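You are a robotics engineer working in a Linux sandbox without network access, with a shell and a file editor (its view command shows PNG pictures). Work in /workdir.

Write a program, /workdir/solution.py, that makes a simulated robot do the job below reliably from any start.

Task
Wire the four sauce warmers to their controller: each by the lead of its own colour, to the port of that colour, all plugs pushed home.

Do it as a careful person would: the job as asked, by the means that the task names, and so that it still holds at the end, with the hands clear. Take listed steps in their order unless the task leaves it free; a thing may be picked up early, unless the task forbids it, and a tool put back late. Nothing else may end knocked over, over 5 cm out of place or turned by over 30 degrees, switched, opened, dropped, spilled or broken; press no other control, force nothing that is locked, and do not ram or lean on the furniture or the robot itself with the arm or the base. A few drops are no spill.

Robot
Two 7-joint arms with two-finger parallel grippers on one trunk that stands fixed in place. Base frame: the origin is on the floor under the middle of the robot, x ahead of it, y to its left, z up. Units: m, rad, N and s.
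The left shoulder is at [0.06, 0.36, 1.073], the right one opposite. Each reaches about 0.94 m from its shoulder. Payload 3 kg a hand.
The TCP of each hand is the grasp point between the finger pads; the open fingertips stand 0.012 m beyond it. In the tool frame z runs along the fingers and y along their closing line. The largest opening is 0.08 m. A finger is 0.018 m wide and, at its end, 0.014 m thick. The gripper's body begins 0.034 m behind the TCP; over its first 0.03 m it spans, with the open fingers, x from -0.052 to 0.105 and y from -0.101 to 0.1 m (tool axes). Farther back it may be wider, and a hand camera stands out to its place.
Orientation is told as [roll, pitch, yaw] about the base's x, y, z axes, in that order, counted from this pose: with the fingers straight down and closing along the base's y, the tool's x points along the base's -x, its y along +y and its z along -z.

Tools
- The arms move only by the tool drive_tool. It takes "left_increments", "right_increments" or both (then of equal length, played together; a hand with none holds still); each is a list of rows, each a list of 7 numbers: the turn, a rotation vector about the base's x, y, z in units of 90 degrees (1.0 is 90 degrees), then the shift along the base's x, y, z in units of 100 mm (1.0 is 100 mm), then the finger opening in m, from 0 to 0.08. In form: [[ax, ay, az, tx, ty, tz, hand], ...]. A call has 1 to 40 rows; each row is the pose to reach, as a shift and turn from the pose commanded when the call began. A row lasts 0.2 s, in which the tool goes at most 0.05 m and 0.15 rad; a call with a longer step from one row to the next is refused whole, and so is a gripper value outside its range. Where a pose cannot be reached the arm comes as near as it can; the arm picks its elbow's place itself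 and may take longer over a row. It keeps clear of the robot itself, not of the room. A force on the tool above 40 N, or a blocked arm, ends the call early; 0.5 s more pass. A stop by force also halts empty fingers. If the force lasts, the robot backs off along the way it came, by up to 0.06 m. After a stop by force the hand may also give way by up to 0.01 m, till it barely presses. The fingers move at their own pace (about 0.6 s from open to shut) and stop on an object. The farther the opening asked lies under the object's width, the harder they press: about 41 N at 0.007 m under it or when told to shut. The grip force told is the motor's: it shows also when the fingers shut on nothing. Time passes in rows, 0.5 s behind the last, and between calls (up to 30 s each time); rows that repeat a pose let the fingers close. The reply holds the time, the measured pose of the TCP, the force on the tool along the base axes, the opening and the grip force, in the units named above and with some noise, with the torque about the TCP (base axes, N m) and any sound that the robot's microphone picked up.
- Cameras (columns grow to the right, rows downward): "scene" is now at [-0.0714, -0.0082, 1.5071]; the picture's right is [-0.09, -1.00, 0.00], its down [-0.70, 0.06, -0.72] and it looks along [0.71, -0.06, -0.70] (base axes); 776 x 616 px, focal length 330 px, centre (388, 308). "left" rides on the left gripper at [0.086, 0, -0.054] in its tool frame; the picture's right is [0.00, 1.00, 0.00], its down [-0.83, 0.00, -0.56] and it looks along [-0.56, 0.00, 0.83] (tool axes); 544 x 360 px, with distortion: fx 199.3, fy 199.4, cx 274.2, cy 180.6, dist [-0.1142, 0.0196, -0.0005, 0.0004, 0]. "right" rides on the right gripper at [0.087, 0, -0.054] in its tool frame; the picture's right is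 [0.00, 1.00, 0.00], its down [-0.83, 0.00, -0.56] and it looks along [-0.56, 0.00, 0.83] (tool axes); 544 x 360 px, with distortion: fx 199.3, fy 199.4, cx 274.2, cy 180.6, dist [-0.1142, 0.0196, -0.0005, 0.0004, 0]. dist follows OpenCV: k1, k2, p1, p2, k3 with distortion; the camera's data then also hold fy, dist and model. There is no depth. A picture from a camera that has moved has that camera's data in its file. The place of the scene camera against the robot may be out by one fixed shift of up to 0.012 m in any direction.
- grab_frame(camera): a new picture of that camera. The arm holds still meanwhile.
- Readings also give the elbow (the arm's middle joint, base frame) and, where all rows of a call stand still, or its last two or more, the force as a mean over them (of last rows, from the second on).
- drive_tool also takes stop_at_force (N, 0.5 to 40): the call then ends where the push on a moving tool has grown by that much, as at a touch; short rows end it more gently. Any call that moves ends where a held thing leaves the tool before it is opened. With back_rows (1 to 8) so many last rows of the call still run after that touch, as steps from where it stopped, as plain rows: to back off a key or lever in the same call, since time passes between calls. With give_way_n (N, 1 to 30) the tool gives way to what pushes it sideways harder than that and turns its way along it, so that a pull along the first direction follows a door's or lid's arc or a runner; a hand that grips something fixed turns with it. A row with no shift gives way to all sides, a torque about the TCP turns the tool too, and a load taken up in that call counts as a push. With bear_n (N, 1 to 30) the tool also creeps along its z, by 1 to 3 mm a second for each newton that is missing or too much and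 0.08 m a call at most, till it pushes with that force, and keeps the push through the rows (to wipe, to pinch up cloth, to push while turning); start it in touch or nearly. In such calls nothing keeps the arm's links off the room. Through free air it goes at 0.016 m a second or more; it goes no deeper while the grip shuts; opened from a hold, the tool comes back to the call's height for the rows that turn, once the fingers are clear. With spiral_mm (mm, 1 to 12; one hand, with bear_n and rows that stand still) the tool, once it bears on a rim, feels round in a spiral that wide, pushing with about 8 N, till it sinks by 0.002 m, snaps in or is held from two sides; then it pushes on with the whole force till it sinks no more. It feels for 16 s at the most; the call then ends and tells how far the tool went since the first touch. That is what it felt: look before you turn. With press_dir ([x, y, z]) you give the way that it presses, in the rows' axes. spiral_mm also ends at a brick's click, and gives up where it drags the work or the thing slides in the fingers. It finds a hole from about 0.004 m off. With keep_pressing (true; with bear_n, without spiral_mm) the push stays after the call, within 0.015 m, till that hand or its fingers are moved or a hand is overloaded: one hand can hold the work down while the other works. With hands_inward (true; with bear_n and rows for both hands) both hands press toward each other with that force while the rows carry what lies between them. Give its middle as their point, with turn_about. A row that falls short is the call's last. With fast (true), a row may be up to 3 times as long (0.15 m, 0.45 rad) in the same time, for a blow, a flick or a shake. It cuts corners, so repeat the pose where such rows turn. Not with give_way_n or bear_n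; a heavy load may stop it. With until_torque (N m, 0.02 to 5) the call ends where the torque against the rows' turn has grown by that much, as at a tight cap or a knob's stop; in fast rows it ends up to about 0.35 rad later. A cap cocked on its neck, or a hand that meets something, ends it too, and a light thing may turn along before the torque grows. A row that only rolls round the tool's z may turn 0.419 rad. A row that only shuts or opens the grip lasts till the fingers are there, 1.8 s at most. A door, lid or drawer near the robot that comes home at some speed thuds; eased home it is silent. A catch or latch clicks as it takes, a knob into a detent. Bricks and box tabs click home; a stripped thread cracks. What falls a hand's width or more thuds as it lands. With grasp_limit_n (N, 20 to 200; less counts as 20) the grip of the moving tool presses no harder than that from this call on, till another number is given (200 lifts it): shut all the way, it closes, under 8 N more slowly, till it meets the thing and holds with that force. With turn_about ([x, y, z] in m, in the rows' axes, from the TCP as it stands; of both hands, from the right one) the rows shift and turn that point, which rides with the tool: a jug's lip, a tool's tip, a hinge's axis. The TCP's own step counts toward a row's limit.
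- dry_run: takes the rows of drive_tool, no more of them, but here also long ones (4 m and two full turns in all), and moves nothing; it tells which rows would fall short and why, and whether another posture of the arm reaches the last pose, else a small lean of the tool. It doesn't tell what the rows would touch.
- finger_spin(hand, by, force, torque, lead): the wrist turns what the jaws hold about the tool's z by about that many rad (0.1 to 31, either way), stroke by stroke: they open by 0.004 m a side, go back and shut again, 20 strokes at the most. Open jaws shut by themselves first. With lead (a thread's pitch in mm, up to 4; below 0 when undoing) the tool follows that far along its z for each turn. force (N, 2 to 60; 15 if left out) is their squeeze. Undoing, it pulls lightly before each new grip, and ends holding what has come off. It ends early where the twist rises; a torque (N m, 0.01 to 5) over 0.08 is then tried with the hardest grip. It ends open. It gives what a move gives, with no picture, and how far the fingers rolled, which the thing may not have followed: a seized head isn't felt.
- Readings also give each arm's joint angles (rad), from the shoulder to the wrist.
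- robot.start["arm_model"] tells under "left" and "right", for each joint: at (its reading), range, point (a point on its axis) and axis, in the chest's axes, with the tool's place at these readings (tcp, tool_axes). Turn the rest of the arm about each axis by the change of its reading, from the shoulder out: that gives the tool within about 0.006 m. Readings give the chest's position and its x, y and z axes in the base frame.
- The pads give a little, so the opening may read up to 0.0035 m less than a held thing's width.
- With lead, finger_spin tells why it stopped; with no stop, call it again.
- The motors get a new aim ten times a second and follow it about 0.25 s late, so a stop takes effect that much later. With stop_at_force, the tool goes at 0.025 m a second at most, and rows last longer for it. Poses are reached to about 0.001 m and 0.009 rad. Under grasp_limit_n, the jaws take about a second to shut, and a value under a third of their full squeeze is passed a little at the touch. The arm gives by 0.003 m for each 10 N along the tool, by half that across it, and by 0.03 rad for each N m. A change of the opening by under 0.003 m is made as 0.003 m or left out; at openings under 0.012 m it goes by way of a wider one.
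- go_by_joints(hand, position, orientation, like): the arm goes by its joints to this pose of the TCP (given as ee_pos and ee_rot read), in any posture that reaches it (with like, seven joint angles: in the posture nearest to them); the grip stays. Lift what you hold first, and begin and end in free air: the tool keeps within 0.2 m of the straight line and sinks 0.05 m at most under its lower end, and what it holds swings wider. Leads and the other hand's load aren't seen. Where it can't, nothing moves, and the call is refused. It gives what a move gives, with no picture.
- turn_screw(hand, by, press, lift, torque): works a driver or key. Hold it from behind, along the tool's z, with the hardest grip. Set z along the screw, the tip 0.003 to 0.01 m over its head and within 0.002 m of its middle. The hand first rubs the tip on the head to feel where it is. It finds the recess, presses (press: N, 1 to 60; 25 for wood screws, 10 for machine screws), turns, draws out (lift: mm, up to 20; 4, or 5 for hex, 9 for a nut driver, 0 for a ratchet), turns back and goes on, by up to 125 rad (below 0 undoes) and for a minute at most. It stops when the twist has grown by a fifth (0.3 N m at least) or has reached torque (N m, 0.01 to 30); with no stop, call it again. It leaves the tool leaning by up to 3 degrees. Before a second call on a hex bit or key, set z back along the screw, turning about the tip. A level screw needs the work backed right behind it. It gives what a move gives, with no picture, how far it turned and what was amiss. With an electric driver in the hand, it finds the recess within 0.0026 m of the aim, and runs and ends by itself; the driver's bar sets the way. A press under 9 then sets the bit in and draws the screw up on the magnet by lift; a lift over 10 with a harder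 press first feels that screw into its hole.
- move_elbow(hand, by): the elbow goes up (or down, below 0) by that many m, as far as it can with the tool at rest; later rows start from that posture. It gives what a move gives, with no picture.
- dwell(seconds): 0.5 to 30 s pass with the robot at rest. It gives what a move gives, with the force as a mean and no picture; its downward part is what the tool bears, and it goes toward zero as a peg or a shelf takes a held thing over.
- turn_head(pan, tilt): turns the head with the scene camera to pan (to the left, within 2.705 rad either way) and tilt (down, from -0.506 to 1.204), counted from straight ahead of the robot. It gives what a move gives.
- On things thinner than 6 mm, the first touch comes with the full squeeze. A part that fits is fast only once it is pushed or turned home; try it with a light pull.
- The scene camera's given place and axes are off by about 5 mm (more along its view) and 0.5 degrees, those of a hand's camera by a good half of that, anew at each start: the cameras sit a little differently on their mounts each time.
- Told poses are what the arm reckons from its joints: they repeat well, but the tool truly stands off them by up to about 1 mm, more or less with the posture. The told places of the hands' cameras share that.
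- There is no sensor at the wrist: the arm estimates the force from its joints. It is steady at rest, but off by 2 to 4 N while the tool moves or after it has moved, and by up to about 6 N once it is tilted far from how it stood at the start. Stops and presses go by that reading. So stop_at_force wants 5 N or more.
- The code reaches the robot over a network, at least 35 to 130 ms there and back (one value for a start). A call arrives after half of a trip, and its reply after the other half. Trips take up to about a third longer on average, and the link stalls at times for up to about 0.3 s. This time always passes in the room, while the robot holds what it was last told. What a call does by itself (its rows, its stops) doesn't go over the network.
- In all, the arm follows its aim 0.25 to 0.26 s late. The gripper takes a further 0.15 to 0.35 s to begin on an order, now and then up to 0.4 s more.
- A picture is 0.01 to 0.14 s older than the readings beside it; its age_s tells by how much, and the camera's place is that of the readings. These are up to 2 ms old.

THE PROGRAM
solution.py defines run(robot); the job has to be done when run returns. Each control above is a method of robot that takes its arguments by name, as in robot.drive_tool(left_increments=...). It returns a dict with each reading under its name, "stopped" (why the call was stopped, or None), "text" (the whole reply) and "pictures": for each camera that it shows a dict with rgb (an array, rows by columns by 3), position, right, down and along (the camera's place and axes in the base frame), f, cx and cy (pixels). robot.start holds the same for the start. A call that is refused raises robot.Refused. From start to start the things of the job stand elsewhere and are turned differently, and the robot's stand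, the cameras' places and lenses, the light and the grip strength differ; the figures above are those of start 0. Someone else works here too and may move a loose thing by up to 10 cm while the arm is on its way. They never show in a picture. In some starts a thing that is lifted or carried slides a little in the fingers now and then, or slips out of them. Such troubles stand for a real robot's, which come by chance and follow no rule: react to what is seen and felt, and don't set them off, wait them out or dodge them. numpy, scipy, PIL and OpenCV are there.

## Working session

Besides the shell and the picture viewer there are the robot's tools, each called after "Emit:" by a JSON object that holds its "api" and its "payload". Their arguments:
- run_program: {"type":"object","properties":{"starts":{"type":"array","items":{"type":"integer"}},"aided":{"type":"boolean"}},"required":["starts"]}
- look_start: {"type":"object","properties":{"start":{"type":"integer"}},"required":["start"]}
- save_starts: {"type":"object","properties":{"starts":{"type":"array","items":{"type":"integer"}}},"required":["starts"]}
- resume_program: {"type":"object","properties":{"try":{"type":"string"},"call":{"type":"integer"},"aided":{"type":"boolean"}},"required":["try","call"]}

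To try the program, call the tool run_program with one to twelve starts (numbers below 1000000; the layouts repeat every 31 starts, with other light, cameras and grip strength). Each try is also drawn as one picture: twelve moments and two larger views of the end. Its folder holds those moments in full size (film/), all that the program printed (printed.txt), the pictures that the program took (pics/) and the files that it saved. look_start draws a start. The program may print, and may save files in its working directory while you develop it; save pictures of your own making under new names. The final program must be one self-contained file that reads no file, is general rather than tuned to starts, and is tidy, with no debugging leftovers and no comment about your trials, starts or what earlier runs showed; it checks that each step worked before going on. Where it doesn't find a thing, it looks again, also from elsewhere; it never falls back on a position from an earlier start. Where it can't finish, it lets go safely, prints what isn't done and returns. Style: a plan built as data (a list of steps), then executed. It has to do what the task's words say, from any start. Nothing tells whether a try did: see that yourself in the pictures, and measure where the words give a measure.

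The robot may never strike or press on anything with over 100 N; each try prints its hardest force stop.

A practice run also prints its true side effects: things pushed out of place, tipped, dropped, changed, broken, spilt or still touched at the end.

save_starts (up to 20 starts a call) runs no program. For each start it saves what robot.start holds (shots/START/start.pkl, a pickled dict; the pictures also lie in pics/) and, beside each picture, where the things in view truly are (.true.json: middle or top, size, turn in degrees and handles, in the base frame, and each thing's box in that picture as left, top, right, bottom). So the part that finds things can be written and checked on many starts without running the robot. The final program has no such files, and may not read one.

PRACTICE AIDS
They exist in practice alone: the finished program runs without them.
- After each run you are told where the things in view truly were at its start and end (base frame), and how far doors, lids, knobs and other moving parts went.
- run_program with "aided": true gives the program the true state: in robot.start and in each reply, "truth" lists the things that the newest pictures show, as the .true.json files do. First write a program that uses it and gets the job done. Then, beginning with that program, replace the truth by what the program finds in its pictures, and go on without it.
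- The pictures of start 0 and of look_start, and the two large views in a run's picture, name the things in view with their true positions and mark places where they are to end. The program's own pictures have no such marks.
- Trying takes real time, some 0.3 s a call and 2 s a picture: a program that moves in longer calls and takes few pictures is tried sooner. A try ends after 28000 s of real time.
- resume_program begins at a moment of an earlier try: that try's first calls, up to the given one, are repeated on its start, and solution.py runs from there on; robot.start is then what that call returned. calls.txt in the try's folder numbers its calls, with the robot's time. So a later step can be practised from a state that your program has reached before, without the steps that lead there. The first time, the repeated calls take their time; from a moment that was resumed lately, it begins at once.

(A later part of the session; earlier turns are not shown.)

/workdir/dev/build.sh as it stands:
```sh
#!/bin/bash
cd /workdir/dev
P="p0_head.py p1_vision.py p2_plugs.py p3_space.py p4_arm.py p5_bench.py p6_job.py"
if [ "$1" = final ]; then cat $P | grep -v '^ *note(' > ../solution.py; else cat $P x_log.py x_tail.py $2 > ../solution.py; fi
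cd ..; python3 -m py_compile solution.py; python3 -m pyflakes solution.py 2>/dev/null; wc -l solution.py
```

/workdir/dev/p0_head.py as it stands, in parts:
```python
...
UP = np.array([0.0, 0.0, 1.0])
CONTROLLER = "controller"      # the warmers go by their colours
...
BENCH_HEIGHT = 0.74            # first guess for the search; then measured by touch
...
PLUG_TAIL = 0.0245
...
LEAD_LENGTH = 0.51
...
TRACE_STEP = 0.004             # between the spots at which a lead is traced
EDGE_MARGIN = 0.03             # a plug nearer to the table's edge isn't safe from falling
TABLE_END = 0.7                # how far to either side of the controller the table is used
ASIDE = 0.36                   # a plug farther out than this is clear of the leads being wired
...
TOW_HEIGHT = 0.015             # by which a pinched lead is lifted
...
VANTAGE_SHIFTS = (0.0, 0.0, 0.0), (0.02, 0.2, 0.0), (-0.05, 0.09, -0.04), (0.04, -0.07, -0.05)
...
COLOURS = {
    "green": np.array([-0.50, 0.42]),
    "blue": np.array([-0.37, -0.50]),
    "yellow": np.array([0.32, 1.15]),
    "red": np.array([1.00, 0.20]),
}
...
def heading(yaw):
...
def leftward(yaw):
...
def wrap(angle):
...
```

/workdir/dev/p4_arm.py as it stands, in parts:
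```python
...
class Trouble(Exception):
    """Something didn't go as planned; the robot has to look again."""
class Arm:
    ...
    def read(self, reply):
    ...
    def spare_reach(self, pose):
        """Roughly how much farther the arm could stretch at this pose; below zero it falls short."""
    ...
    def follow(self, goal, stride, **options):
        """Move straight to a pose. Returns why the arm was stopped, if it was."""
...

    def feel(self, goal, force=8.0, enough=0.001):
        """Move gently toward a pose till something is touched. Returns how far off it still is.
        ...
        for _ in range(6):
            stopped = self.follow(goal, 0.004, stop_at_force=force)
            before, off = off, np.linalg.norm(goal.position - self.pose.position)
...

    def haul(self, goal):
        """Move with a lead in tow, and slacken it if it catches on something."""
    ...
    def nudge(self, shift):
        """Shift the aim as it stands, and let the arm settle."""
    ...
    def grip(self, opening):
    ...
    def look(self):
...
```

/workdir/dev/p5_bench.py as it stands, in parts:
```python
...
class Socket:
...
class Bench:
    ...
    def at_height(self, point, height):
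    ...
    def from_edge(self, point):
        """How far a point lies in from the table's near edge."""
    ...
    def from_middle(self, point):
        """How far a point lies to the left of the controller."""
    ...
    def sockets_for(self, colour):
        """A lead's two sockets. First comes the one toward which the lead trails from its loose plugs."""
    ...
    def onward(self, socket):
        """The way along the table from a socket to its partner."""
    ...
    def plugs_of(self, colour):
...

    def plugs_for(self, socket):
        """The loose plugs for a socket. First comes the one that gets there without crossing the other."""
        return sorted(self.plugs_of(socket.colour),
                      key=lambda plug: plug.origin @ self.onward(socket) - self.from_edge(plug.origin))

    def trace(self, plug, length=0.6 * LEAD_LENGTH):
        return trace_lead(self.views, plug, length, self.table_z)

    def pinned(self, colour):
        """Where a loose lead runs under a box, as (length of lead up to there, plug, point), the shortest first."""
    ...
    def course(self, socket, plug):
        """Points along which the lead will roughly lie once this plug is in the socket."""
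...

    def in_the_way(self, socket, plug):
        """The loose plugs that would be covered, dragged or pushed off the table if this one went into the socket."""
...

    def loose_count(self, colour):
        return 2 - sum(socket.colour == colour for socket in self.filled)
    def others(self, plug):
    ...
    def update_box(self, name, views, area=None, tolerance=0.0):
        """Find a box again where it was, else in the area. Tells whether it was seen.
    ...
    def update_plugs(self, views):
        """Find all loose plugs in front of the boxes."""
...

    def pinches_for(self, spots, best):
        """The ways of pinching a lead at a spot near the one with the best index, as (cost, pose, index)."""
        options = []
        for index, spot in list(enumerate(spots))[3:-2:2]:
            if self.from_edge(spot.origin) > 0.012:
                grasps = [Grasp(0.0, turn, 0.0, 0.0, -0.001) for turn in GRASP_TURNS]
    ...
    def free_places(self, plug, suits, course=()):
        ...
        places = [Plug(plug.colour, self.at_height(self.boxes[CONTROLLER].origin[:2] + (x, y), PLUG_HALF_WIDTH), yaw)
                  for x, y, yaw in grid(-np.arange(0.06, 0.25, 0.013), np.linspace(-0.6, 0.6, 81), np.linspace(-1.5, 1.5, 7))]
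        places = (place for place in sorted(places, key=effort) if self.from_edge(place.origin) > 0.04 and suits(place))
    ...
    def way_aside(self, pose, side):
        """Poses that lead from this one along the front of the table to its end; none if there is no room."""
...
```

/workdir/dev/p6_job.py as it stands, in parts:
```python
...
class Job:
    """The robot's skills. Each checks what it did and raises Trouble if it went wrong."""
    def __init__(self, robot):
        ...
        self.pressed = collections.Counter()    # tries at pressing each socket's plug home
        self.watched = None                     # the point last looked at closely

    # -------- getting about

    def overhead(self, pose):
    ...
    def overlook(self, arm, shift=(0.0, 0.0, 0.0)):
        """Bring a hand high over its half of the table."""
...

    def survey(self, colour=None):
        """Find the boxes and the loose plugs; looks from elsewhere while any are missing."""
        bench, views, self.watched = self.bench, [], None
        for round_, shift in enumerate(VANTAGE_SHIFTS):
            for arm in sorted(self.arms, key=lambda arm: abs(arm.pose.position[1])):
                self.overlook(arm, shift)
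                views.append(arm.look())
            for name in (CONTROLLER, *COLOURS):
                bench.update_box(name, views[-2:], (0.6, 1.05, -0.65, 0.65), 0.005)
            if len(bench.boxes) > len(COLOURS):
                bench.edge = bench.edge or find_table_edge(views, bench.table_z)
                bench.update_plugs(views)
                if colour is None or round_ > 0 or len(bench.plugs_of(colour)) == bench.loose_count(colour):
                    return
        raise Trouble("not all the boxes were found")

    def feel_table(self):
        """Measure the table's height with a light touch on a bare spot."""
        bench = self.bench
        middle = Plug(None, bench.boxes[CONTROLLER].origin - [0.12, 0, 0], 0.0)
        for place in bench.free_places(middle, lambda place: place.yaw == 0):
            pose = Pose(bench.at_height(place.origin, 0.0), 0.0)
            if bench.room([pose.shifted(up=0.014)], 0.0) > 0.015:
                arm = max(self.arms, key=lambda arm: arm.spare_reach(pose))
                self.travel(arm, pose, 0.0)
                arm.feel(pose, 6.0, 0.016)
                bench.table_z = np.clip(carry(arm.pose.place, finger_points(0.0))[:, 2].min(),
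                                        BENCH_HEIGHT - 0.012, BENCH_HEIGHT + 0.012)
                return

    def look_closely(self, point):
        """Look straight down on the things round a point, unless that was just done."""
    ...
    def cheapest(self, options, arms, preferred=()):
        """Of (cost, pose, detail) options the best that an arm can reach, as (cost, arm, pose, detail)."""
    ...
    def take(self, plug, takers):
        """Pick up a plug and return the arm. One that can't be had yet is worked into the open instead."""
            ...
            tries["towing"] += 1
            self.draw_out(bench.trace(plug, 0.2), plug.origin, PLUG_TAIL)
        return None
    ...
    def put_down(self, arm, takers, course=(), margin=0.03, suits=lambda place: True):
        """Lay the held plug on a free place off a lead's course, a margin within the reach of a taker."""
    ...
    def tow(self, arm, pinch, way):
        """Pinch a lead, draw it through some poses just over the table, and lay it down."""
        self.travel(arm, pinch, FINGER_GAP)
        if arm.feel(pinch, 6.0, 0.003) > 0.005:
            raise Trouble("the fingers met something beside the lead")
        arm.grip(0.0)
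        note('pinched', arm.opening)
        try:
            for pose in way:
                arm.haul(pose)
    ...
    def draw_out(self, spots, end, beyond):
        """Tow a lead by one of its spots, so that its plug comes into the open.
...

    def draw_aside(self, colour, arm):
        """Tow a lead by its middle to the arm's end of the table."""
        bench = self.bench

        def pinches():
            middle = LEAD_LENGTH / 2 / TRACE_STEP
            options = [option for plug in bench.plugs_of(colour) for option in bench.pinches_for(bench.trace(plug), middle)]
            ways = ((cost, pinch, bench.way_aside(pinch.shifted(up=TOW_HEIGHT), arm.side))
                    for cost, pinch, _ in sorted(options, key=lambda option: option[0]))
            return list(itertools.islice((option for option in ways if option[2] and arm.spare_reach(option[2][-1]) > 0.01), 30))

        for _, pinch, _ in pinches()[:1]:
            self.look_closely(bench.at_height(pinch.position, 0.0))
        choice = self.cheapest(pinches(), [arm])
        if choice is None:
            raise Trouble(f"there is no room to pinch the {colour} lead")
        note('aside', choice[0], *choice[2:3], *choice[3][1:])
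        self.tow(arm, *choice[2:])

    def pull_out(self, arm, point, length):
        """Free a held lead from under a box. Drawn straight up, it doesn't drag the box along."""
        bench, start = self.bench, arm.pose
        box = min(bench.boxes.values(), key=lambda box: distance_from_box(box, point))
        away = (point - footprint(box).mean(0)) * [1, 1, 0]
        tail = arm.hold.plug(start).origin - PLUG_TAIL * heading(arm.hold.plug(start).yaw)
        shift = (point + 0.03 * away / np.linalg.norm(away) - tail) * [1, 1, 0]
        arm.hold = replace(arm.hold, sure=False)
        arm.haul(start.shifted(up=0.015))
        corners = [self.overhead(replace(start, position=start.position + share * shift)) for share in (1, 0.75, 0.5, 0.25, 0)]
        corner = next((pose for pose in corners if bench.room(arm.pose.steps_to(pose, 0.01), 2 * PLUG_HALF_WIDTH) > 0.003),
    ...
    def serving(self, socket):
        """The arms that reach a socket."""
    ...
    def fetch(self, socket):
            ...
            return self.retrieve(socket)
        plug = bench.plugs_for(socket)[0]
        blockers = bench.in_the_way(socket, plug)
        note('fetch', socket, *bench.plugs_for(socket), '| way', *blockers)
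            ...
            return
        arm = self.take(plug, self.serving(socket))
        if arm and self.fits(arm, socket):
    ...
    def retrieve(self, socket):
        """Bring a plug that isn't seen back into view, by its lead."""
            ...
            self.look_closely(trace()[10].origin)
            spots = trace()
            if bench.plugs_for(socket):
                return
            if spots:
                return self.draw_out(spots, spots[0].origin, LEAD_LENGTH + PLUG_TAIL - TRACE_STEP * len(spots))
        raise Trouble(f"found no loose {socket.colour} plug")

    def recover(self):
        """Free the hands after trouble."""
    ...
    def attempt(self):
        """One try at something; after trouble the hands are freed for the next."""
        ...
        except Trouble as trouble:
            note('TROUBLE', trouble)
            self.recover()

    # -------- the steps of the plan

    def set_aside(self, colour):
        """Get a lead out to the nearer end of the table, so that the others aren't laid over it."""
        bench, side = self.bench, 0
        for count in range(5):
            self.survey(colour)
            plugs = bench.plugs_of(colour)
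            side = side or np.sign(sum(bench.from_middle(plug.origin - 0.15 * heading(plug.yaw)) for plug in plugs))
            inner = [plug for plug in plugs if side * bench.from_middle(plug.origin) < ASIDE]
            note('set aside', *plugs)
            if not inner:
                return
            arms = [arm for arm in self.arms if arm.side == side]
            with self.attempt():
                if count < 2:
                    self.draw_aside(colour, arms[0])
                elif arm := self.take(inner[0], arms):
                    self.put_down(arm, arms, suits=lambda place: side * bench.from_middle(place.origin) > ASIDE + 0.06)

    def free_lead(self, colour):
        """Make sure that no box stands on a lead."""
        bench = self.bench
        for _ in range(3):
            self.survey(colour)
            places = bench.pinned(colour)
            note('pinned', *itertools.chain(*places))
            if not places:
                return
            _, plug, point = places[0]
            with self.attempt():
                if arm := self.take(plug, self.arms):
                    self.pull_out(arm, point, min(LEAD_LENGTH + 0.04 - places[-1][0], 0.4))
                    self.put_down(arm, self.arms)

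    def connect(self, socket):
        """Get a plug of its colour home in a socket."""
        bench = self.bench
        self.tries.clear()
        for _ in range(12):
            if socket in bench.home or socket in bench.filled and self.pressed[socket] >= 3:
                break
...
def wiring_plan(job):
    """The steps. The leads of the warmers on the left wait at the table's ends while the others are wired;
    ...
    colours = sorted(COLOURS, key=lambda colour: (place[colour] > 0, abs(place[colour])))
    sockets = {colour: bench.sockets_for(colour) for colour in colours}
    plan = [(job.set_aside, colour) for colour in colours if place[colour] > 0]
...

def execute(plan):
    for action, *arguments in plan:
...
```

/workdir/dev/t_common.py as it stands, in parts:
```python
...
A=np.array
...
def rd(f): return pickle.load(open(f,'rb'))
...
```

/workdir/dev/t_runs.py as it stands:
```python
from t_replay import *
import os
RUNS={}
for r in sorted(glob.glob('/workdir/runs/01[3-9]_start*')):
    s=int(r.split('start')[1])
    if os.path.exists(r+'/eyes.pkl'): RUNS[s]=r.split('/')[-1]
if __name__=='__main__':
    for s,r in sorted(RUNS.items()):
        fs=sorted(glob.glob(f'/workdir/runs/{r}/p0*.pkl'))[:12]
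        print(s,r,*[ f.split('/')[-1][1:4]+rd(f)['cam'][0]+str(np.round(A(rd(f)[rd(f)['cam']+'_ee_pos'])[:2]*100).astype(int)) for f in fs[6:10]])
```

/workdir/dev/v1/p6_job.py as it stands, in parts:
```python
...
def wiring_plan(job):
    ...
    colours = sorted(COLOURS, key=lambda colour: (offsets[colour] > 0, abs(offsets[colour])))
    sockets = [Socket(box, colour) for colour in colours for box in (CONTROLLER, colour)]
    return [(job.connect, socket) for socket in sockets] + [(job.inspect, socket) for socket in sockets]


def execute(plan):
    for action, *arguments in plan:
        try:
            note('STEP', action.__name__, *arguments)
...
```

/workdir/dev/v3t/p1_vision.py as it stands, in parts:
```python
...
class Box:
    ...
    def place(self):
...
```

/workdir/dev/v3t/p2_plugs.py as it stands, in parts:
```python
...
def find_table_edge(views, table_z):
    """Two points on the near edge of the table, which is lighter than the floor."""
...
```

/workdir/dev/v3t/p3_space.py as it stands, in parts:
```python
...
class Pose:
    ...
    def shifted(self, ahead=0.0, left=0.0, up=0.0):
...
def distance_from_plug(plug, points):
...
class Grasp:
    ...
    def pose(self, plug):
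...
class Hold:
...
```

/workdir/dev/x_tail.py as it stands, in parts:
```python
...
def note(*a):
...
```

View /workdir/dev/a.png

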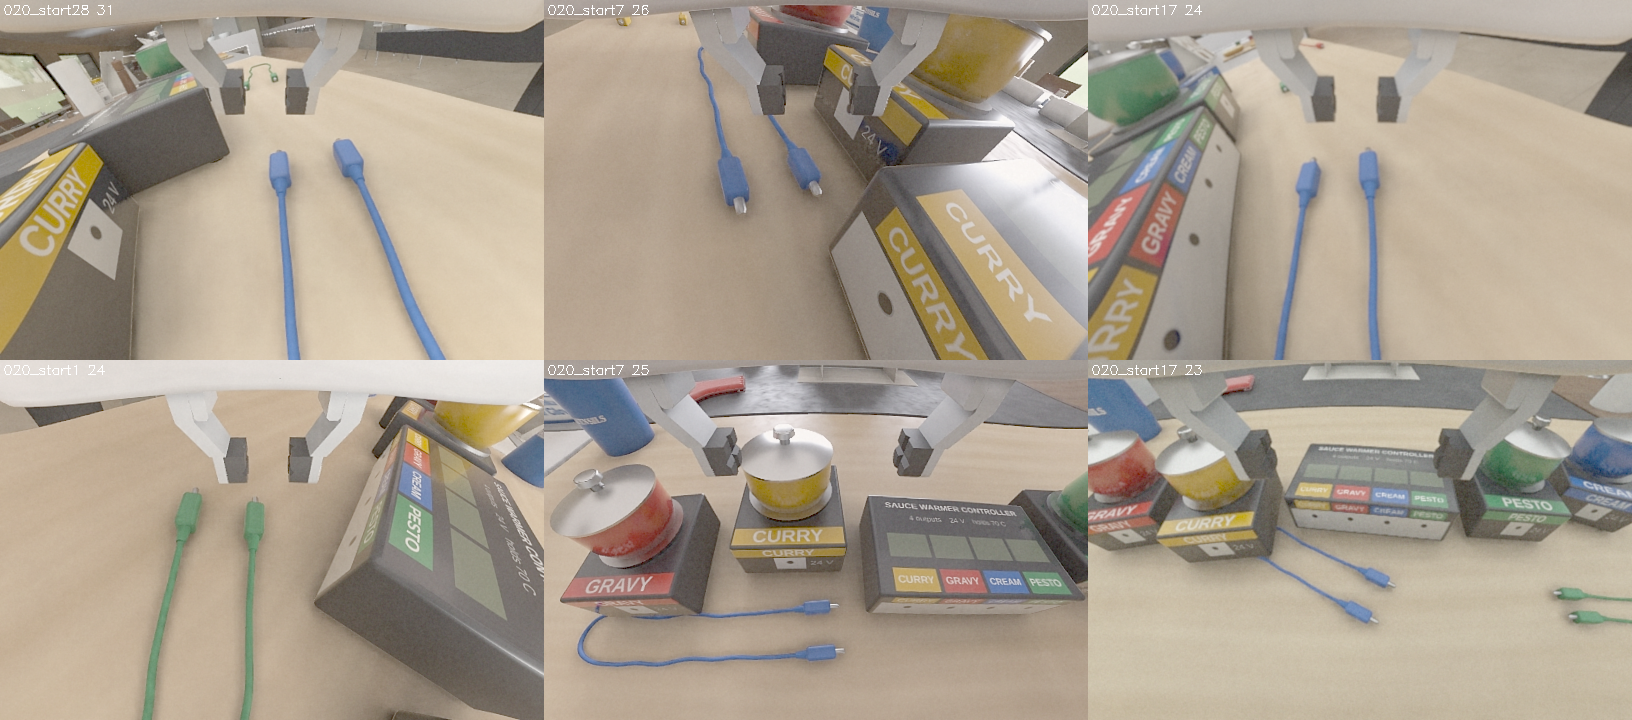

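```bash
cd /workdir/dev && cat > t_moves.py <<'EOF'
# box displacement over a run (aided): prints when a box has moved >6mm or >3deg since last print
from t_common import *
for r in sys.argv[1:]:
    first={}; last={}; out=[]
    for f in sorted(glob.glob(f'/workdir/runs/{r}/p[0-9]*.pkl')):
        for t in rd(f).get('truth') or []:
            n=t['name']
            if 'warmer' not in n: continue
            v=A([*t['centre'][:2],t['yaw']]); first.setdefault(n,v); last.setdefault(n,v)
            if np.linalg.norm((v-last[n])[:2])>.006 or abs(v[2]-last[n][2])>3:
                last[n]=v; out.append(f"p{f.split('/')[-1][1:4]} {n.replace('warmer','').strip()[:5]} {1000*np.linalg.norm((v-first[n])[:2]):.0f}mm {v[2]-first[n][2]:.0f}d")
    print(r,'; '.join(out))
EOF
python3 t_moves.py 013_start1 015_start1 013_start4 013_start7 019_start7 015_start9 016_start9 019_start9 015_start17 016_start17 020_start{1,7,9,17,28}; python3 t_top.py 1 4 11 16 22 10 19 24
```

```text
013_start1 p027 contr 8mm -4d; p029 contr 15mm -7d; p031 contr 21mm -10d; p058 curry 7mm 1d
015_start1 p047 pesto 17mm -12d
013_start4 p032 contr 8mm -4d; p053 curry 10mm -1d
013_start7 p022 contr 18mm 7d
019_start7 p037 gravy 37mm 16d; p046 curry 11mm 7d; p046 gravy 50mm 28d
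015_start9 p140 gravy 92mm 16d; p205 contr 13mm 2d; p206 contr 22mm 5d; p207 contr 32mm 8d; p208 contr 40mm 12d; p209 contr 47mm 12d
016_start9 
019_start9 p081 cream 31mm -19d; p091 contr 55mm -5d; p093 contr 61mm -5d
015_start17 p028 curry 16mm 2d; p029 curry 26mm 4d; p030 curry 35mm 8d; p031 curry 46mm 11d; p094 curry 27mm -1d; p156 contr 8mm -3d
016_start17 p030 curry 3mm 8d; p034 curry 22mm -18d; p035 curry 30mm -13d
020_start1 p025 pesto 7mm 5d
020_start7 p027 gravy 22mm 12d
020_start9 
020_start17 p025 curry 3mm 4d
020_start28 p032 gravy 27mm 23d; p040 gravy 34mm 27d
```

View /workdir/dev/a.png

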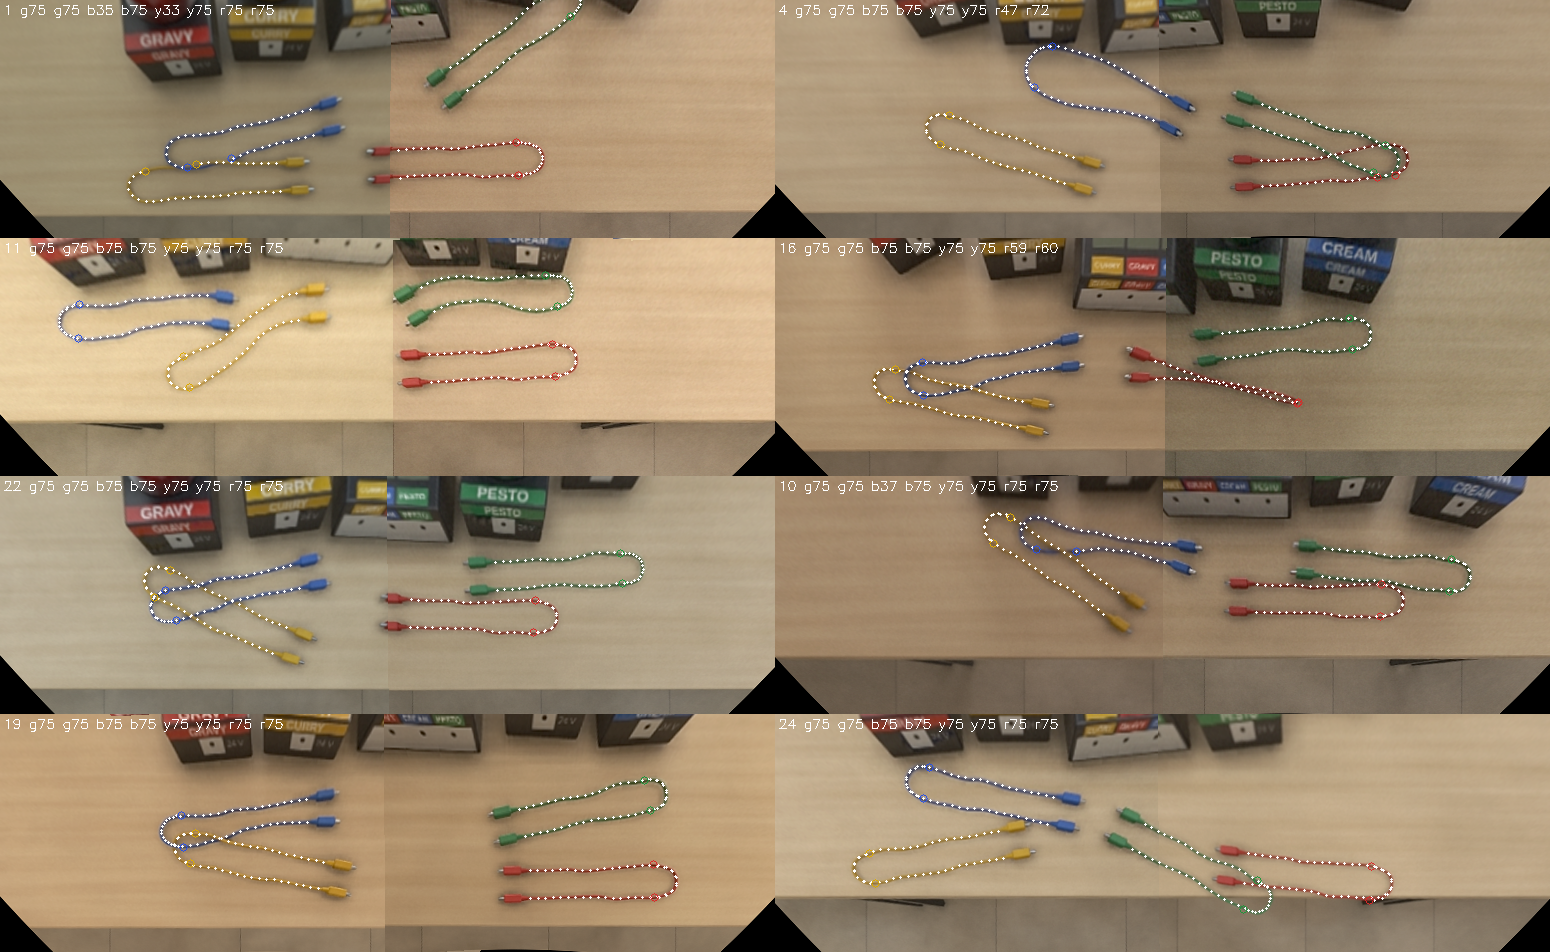

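```bash
cd /workdir/dev && cat > ed.py <<'EOF'
def sub(f,a,b):
    s=open(f).read(); assert s.count(a)==1,(f,a[:80],s.count(a)); open(f,'w').write(s.replace(a,b))
def cut(f,a,z,b):
    s=open(f).read(); assert s.count(a)==1,(f,a,s.count(a)); i=s.index(a); j=s.index(z,i+1); open(f,'w').write(s[:i]+b+s[j:])
EOF
python3 - <<'EOF'
from ed import *
sub('p0_head.py','TABLE_END = 0.7  ','TABLE_END = 0.68 ')
cut('p5_bench.py','    def plugs_for(self, socket):','    def trace(','''    def plugs_for(self, socket):
        """The loose plugs for a socket. The left plug suits the left socket; that leaves no loop in the lead."""
        plugs = self.plugs_of(socket.colour)
        left = leftward(sum(wrap(plug.yaw) for plug in plugs) / 2)
        return sorted(plugs, key=lambda plug: plug.origin @ left * self.onward(socket)[1])

''')
cut('p5_bench.py','    def in_the_way(self, socket, plug):','    def loose_count(','''    def in_the_way(self, socket, plug, other):
        """Whether another plug would be covered, flung round or pushed off the table if this one went into the socket."""
        apron = self.apron(socket)
        if other.colour != plug.colour:
            return distance_from_plug(other, apron).min() < 0.015
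        return (distance_from_plug(other, self.course(socket, plug)).min() < 0.025
                or (apron[-1] - other.origin) @ heading(other.yaw) > 0.65 * LEAD_LENGTH
                or self.from_edge(other.origin) < EDGE_MARGIN)

''')
sub('p5_bench.py','''    def pinches_for(self, spots, best):
        """The ways of pinching a lead at a spot near the one with the best index, as (cost, pose, index)."""
        options = []
        for index, spot in list(enumerate(spots))[3:-2:2]:
            if self.from_edge(spot.origin) > 0.012:''','''    def pinches_for(self, spots, best, within=math.inf):
        """The ways of pinching a lead at a spot near the one with the best index, as (cost, pose, index)."""
        options = []
        for index, spot in list(enumerate(spots))[3:-2:2]:
            if self.from_edge(spot.origin) > 0.012 and abs(index - best) * TRACE_STEP < within:''')
sub('p5_bench.py','np.linspace(-0.6, 0.6, 81)','np.linspace(-0.66, 0.66, 89)')
sub('p4_arm.py','''    def feel(self, goal, force=8.0, enough=0.001):''','''    def feel(self, goal, force=8.0, enough=0.001, stride=0.004):''')
sub('p4_arm.py','self.follow(goal, 0.004, stop_at_force=force)','self.follow(goal, stride, stop_at_force=force)')
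sub('p4_arm.py','''    def haul(self, goal):''','''    def touch(self, goal, doubt):
        """Go down till the table is touched; that may be short of the goal by up to the doubt."""
        return self.feel(goal.shifted(up=doubt), 6.0) < 0.003 and self.feel(goal, 6.0, doubt, 0.001) < doubt

    def haul(self, goal):''')
sub('p6_job.py','''                arm.feel(pose, 6.0, 0.016)
''','''                arm.touch(pose, 0.025)
''')
sub('p6_job.py','''        if arm.feel(pinch, 6.0, 0.003) > 0.005:
            raise Trouble("the fingers met something beside the lead")
        arm.grip(0.0)
        note('pinched', arm.opening)
        try:
''','''        if not arm.touch(pinch, 0.005):
            raise Trouble("the fingers met something beside the lead")
        arm.nudge(0.0007 * UP)
        arm.grip(0.0)
        note('pinched', arm.opening, arm.pose.position * 1000)
        try:
            if not 0.001 < arm.opening < 0.0045:
                raise Trouble("the fingers didn't shut on the lead")
''')
cut('p6_job.py','    def draw_aside(self, colour, arm):','    def pull_out(','''    def draw_aside(self, colour, arm):
        """Tow a lead by its middle to the arm's end of the table. Tells whether there was room for that."""
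        bench = self.bench

        def pinches():
            options = [(cost, pinch, bench.way_aside(pinch.shifted(up=TOW_HEIGHT), arm.side))
                       for plug in bench.plugs_of(colour)
                       for cost, pinch, _ in bench.pinches_for(bench.trace(plug), LEAD_LENGTH / 2 / TRACE_STEP, 0.04)]
            return [(cost, pinch, way) for cost, pinch, way in options
                    if cost < 2 and way and arm.spare_reach(way[-1]) > 0.01]

        if rough := pinches():
            self.look_closely(bench.at_height(rough[0][1].position, 0.0))
        choice = self.cheapest(pinches(), [arm])
        if choice:
            note('aside', choice[0], *choice[2:3], *choice[3][1:])
            self.tow(arm, *choice[2:])
        return choice is not None

    def carry_aside(self, plug, arm, lane):
        """Carry a plug, pin first, to the arm's end of the table, so far in from the edge."""
        bench, side = self.bench, arm.side
        if taker := self.take(plug, [arm]):
            taker.haul(self.overhead(taker.pose))
            self.put_down(taker, [arm], suits=lambda place: taker is not arm or (
                side * bench.from_middle(place.origin) > TABLE_END - 0.06 and side * place.yaw > 1.2
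                and bench.from_edge(place.origin) > lane))

''')
cut('p6_job.py','    def set_aside(self, colour):','    def connect(self, socket):','''    def set_aside(self, colour):
        """Get a lead out to the nearer end of the table, so that the others aren't laid over it."""
        bench, side = self.bench, 0
        for count in range(5):
            self.survey(colour)
            plugs = bench.plugs_of(colour)
            side = side or np.sign(sum(bench.from_middle(plug.origin - 0.15 * heading(plug.yaw)) for plug in plugs))
            inner = [plug for plug in plugs if side * bench.from_middle(plug.origin) < ASIDE]
            note('set aside', *plugs)
            if not inner:
                return
            arm = max(self.arms, key=lambda arm: arm.side * side)
            with self.attempt():
                if len(inner) == 1:
                    self.carry_aside(inner[0], arm, 0.19)
                elif count > 1 or not self.draw_aside(colour, arm):
                    self.carry_aside(max(inner, key=lambda plug: bench.from_edge(plug.origin)), arm, 0.12)

    def free_lead(self, colour):
        """If a lead runs under a box, get it out."""
        bench = self.bench
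        for _ in range(3):
            self.survey(colour)
            places = bench.pinned(colour)
            note('pinned', *itertools.chain(*places))
            if not places:
                return
            _, plug, point = places[0]
            with self.attempt():
                if arm := self.take(plug, self.arms):
                    self.pull_out(arm, point, min(LEAD_LENGTH + 0.04 - places[-1][0], 0.4))
                    return self.put_down(arm, self.arms)

    def wire(self, colour):
        self.survey(colour)
        for socket in self.bench.sockets_for(colour):
            self.connect(socket)

''')
cut('p6_job.py','    sockets = {colour: bench.sockets_for','def execute(plan):','''    sockets = [Socket(box, colour) for colour in colours for box in (CONTROLLER, colour)]
    return ([(job.set_aside, colour) for colour in colours if place[colour] > 0]
            + [(action, colour) for colour in colours for action in (job.free_lead, job.wire)]
            + [(action, socket) for socket in sockets for action in (job.inspect, job.connect)])


''')
sub('p6_job.py','''            note('TROUBLE', trouble)
            self.recover()
''','''            note('TROUBLE', trouble)
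            self.recover()
        finally:
            self.surveyed = False
''')
sub('p6_job.py','''        self.watched = None                     # the point last looked at closely
''','''        self.watched = None                     # the point last looked at closely
        self.surveyed = False                   # nothing was touched since the last survey
''')
cut('p6_job.py','    def survey(self, colour=None):','    def feel_table(','''    def survey(self, colour=None):
        """Find the boxes and the loose plugs; looks from elsewhere while a box or a plug of the colour is missing."""
        bench, views = self.bench, []

        def complete():
            return colour is None or len(bench.plugs_of(colour)) == bench.loose_count(colour)

        if self.surveyed and colour and complete():
            return
        self.watched = None
        for round_, shift in enumerate(VANTAGE_SHIFTS):
            for arm in sorted(self.arms, key=lambda arm: abs(arm.pose.position[1])):
                self.overlook(arm, shift)
                views.append(arm.look())
            for name in (CONTROLLER, *COLOURS):
                bench.update_box(name, views[-2:], (0.6, 1.05, -0.65, 0.65), 0.005)
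            if len(bench.boxes) > len(COLOURS):
                bench.edge = bench.edge or find_table_edge(views, bench.table_z)
                bench.update_plugs(views)
                self.surveyed = True
                if round_ > 0 or complete():
                    return
        raise Trouble("not all the boxes were found")

''')
sub('p6_job.py','''BENCH_HEIGHT - 0.012, BENCH_HEIGHT + 0.012)
''','''BENCH_HEIGHT - 0.012, BENCH_HEIGHT + 0.012)
                self.surveyed = False
''')
cut('p6_job.py','        plug = bench.plugs_for(socket)[0]\n','        arm = self.take(plug, self.serving(socket))','''        plug, *others = bench.plugs_for(socket)
        if self.tries["towing"] % 3 == 2:       # this plug is hard to get at
            self.tries["towing"] += 1
            if not others:
                return self.retrieve(socket)
            plug = others[0]
        blockers = [other for other in bench.others(plug)
                    if bench.from_edge(other.origin) > -0.005 and bench.in_the_way(socket, plug, other)]
        note('fetch', socket, plug, *others, '| way', *blockers)
        if blockers and self.cleared[socket] < 4 and not self.tries["towing"]:
            self.cleared[socket] += 1
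            takers = self.serving(socket.partner) if blockers[0].colour == socket.colour else self.arms
            if arm := self.take(blockers[0], self.arms):
                self.put_down(arm, takers, bench.course(socket, plug),
                              suits=lambda place: not bench.in_the_way(socket, plug, place))
            return
''')
sub('p6_job.py','''self.draw_out(bench.trace(plug, 0.2), plug.origin, PLUG_TAIL)''','''self.draw_out(bench.trace(plug), plug.origin, PLUG_TAIL)''')
sub('p6_job.py','''            spots = trace()
            if bench.plugs_for(socket):
                return
            if spots:''','''            if (spots := trace()) and (self.tries["towing"] or not bench.plugs_for(socket)):''')
sub('p6_job.py','''        raise Trouble(f"found no loose {socket.colour} plug")''','''        if not bench.plugs_for(socket):
            raise Trouble(f"found no loose {socket.colour} plug")''')
EOF
./build.sh dev; sed -n '/def fetch/,/def recover/p' p6_job.py
```

```text
2068 solution.py
    def fetch(self, socket):
        """Do one thing that brings a plug of its colour nearer to a socket."""
        bench = self.bench
        self.survey(socket.colour)
        for rough in bench.plugs_for(socket):
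            self.look_closely(rough.origin)
            if bench.plugs_for(socket):
                break
        else:
            return self.retrieve(socket)
        plug, *others = bench.plugs_for(socket)
        if self.tries["towing"] % 3 == 2:       # this plug is hard to get at
            self.tries["towing"] += 1
            if not others:
                return self.retrieve(socket)
            plug = others[0]
        blockers = [other for other in bench.others(plug)
                    if bench.from_edge(other.origin) > -0.005 and bench.in_the_way(socket, plug, other)]
        note('fetch', socket, plug, *others, '| way', *blockers)
        if blockers and self.cleared[socket] < 4 and not self.tries["towing"]:
            self.cleared[socket] += 1
            takers = self.serving(socket.partner) if blockers[0].colour == socket.colour else self.arms
            if arm := self.take(blockers[0], self.arms):
                self.put_down(arm, takers, bench.course(socket, plug),
                              suits=lambda place: not bench.in_the_way(socket, plug, place))
            return
        arm = self.take(plug, self.serving(socket))
        if arm and self.fits(arm, socket):
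            self.plug_in(arm, socket)
        elif arm:
            self.relaid[socket] += 1
            self.put_down(arm, self.serving(socket), margin=0.03 * min(self.relaid[socket], 3))

    def retrieve(self, socket):
        """Bring a plug that isn't seen back into view, by its lead."""
        bench = self.bench

        def trace():
            spots = bench.trace(bench.plug_at(socket.partner), LEAD_LENGTH - 0.03)
            spots = itertools.takewhile(lambda spot: bench.from_edge(spot.origin) > 0, spots)
            return [replace(spot, yaw=wrap(spot.yaw + math.pi)) for spot in spots][::-1]

        if socket.partner in bench.filled and len(trace()) > 10:
            self.look_closely(trace()[10].origin)
            if (spots := trace()) and (self.tries["towing"] or not bench.plugs_for(socket)):
                return self.draw_out(spots, spots[0].origin, LEAD_LENGTH + PLUG_TAIL - TRACE_STEP * len(spots))
        if not bench.plugs_for(socket):
            raise Trouble(f"found no loose {socket.colour} plug")

    def recover(self):
```

```bash
cd /workdir/dev && cat > e_aside.py <<'EOF'
def _run(robot):
    job = Job(robot)
    execute([(job.calibrate,), (job.survey,), (job.feel_table,)])
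    plan = [s for s in wiring_plan(job) if s[0].__name__ == 'set_aside']
    execute(plan + [(job.survey,)])
    note('end', *job.bench.loose)
EOF
./build.sh dev e_aside.py
```

```text
2074 solution.py
```

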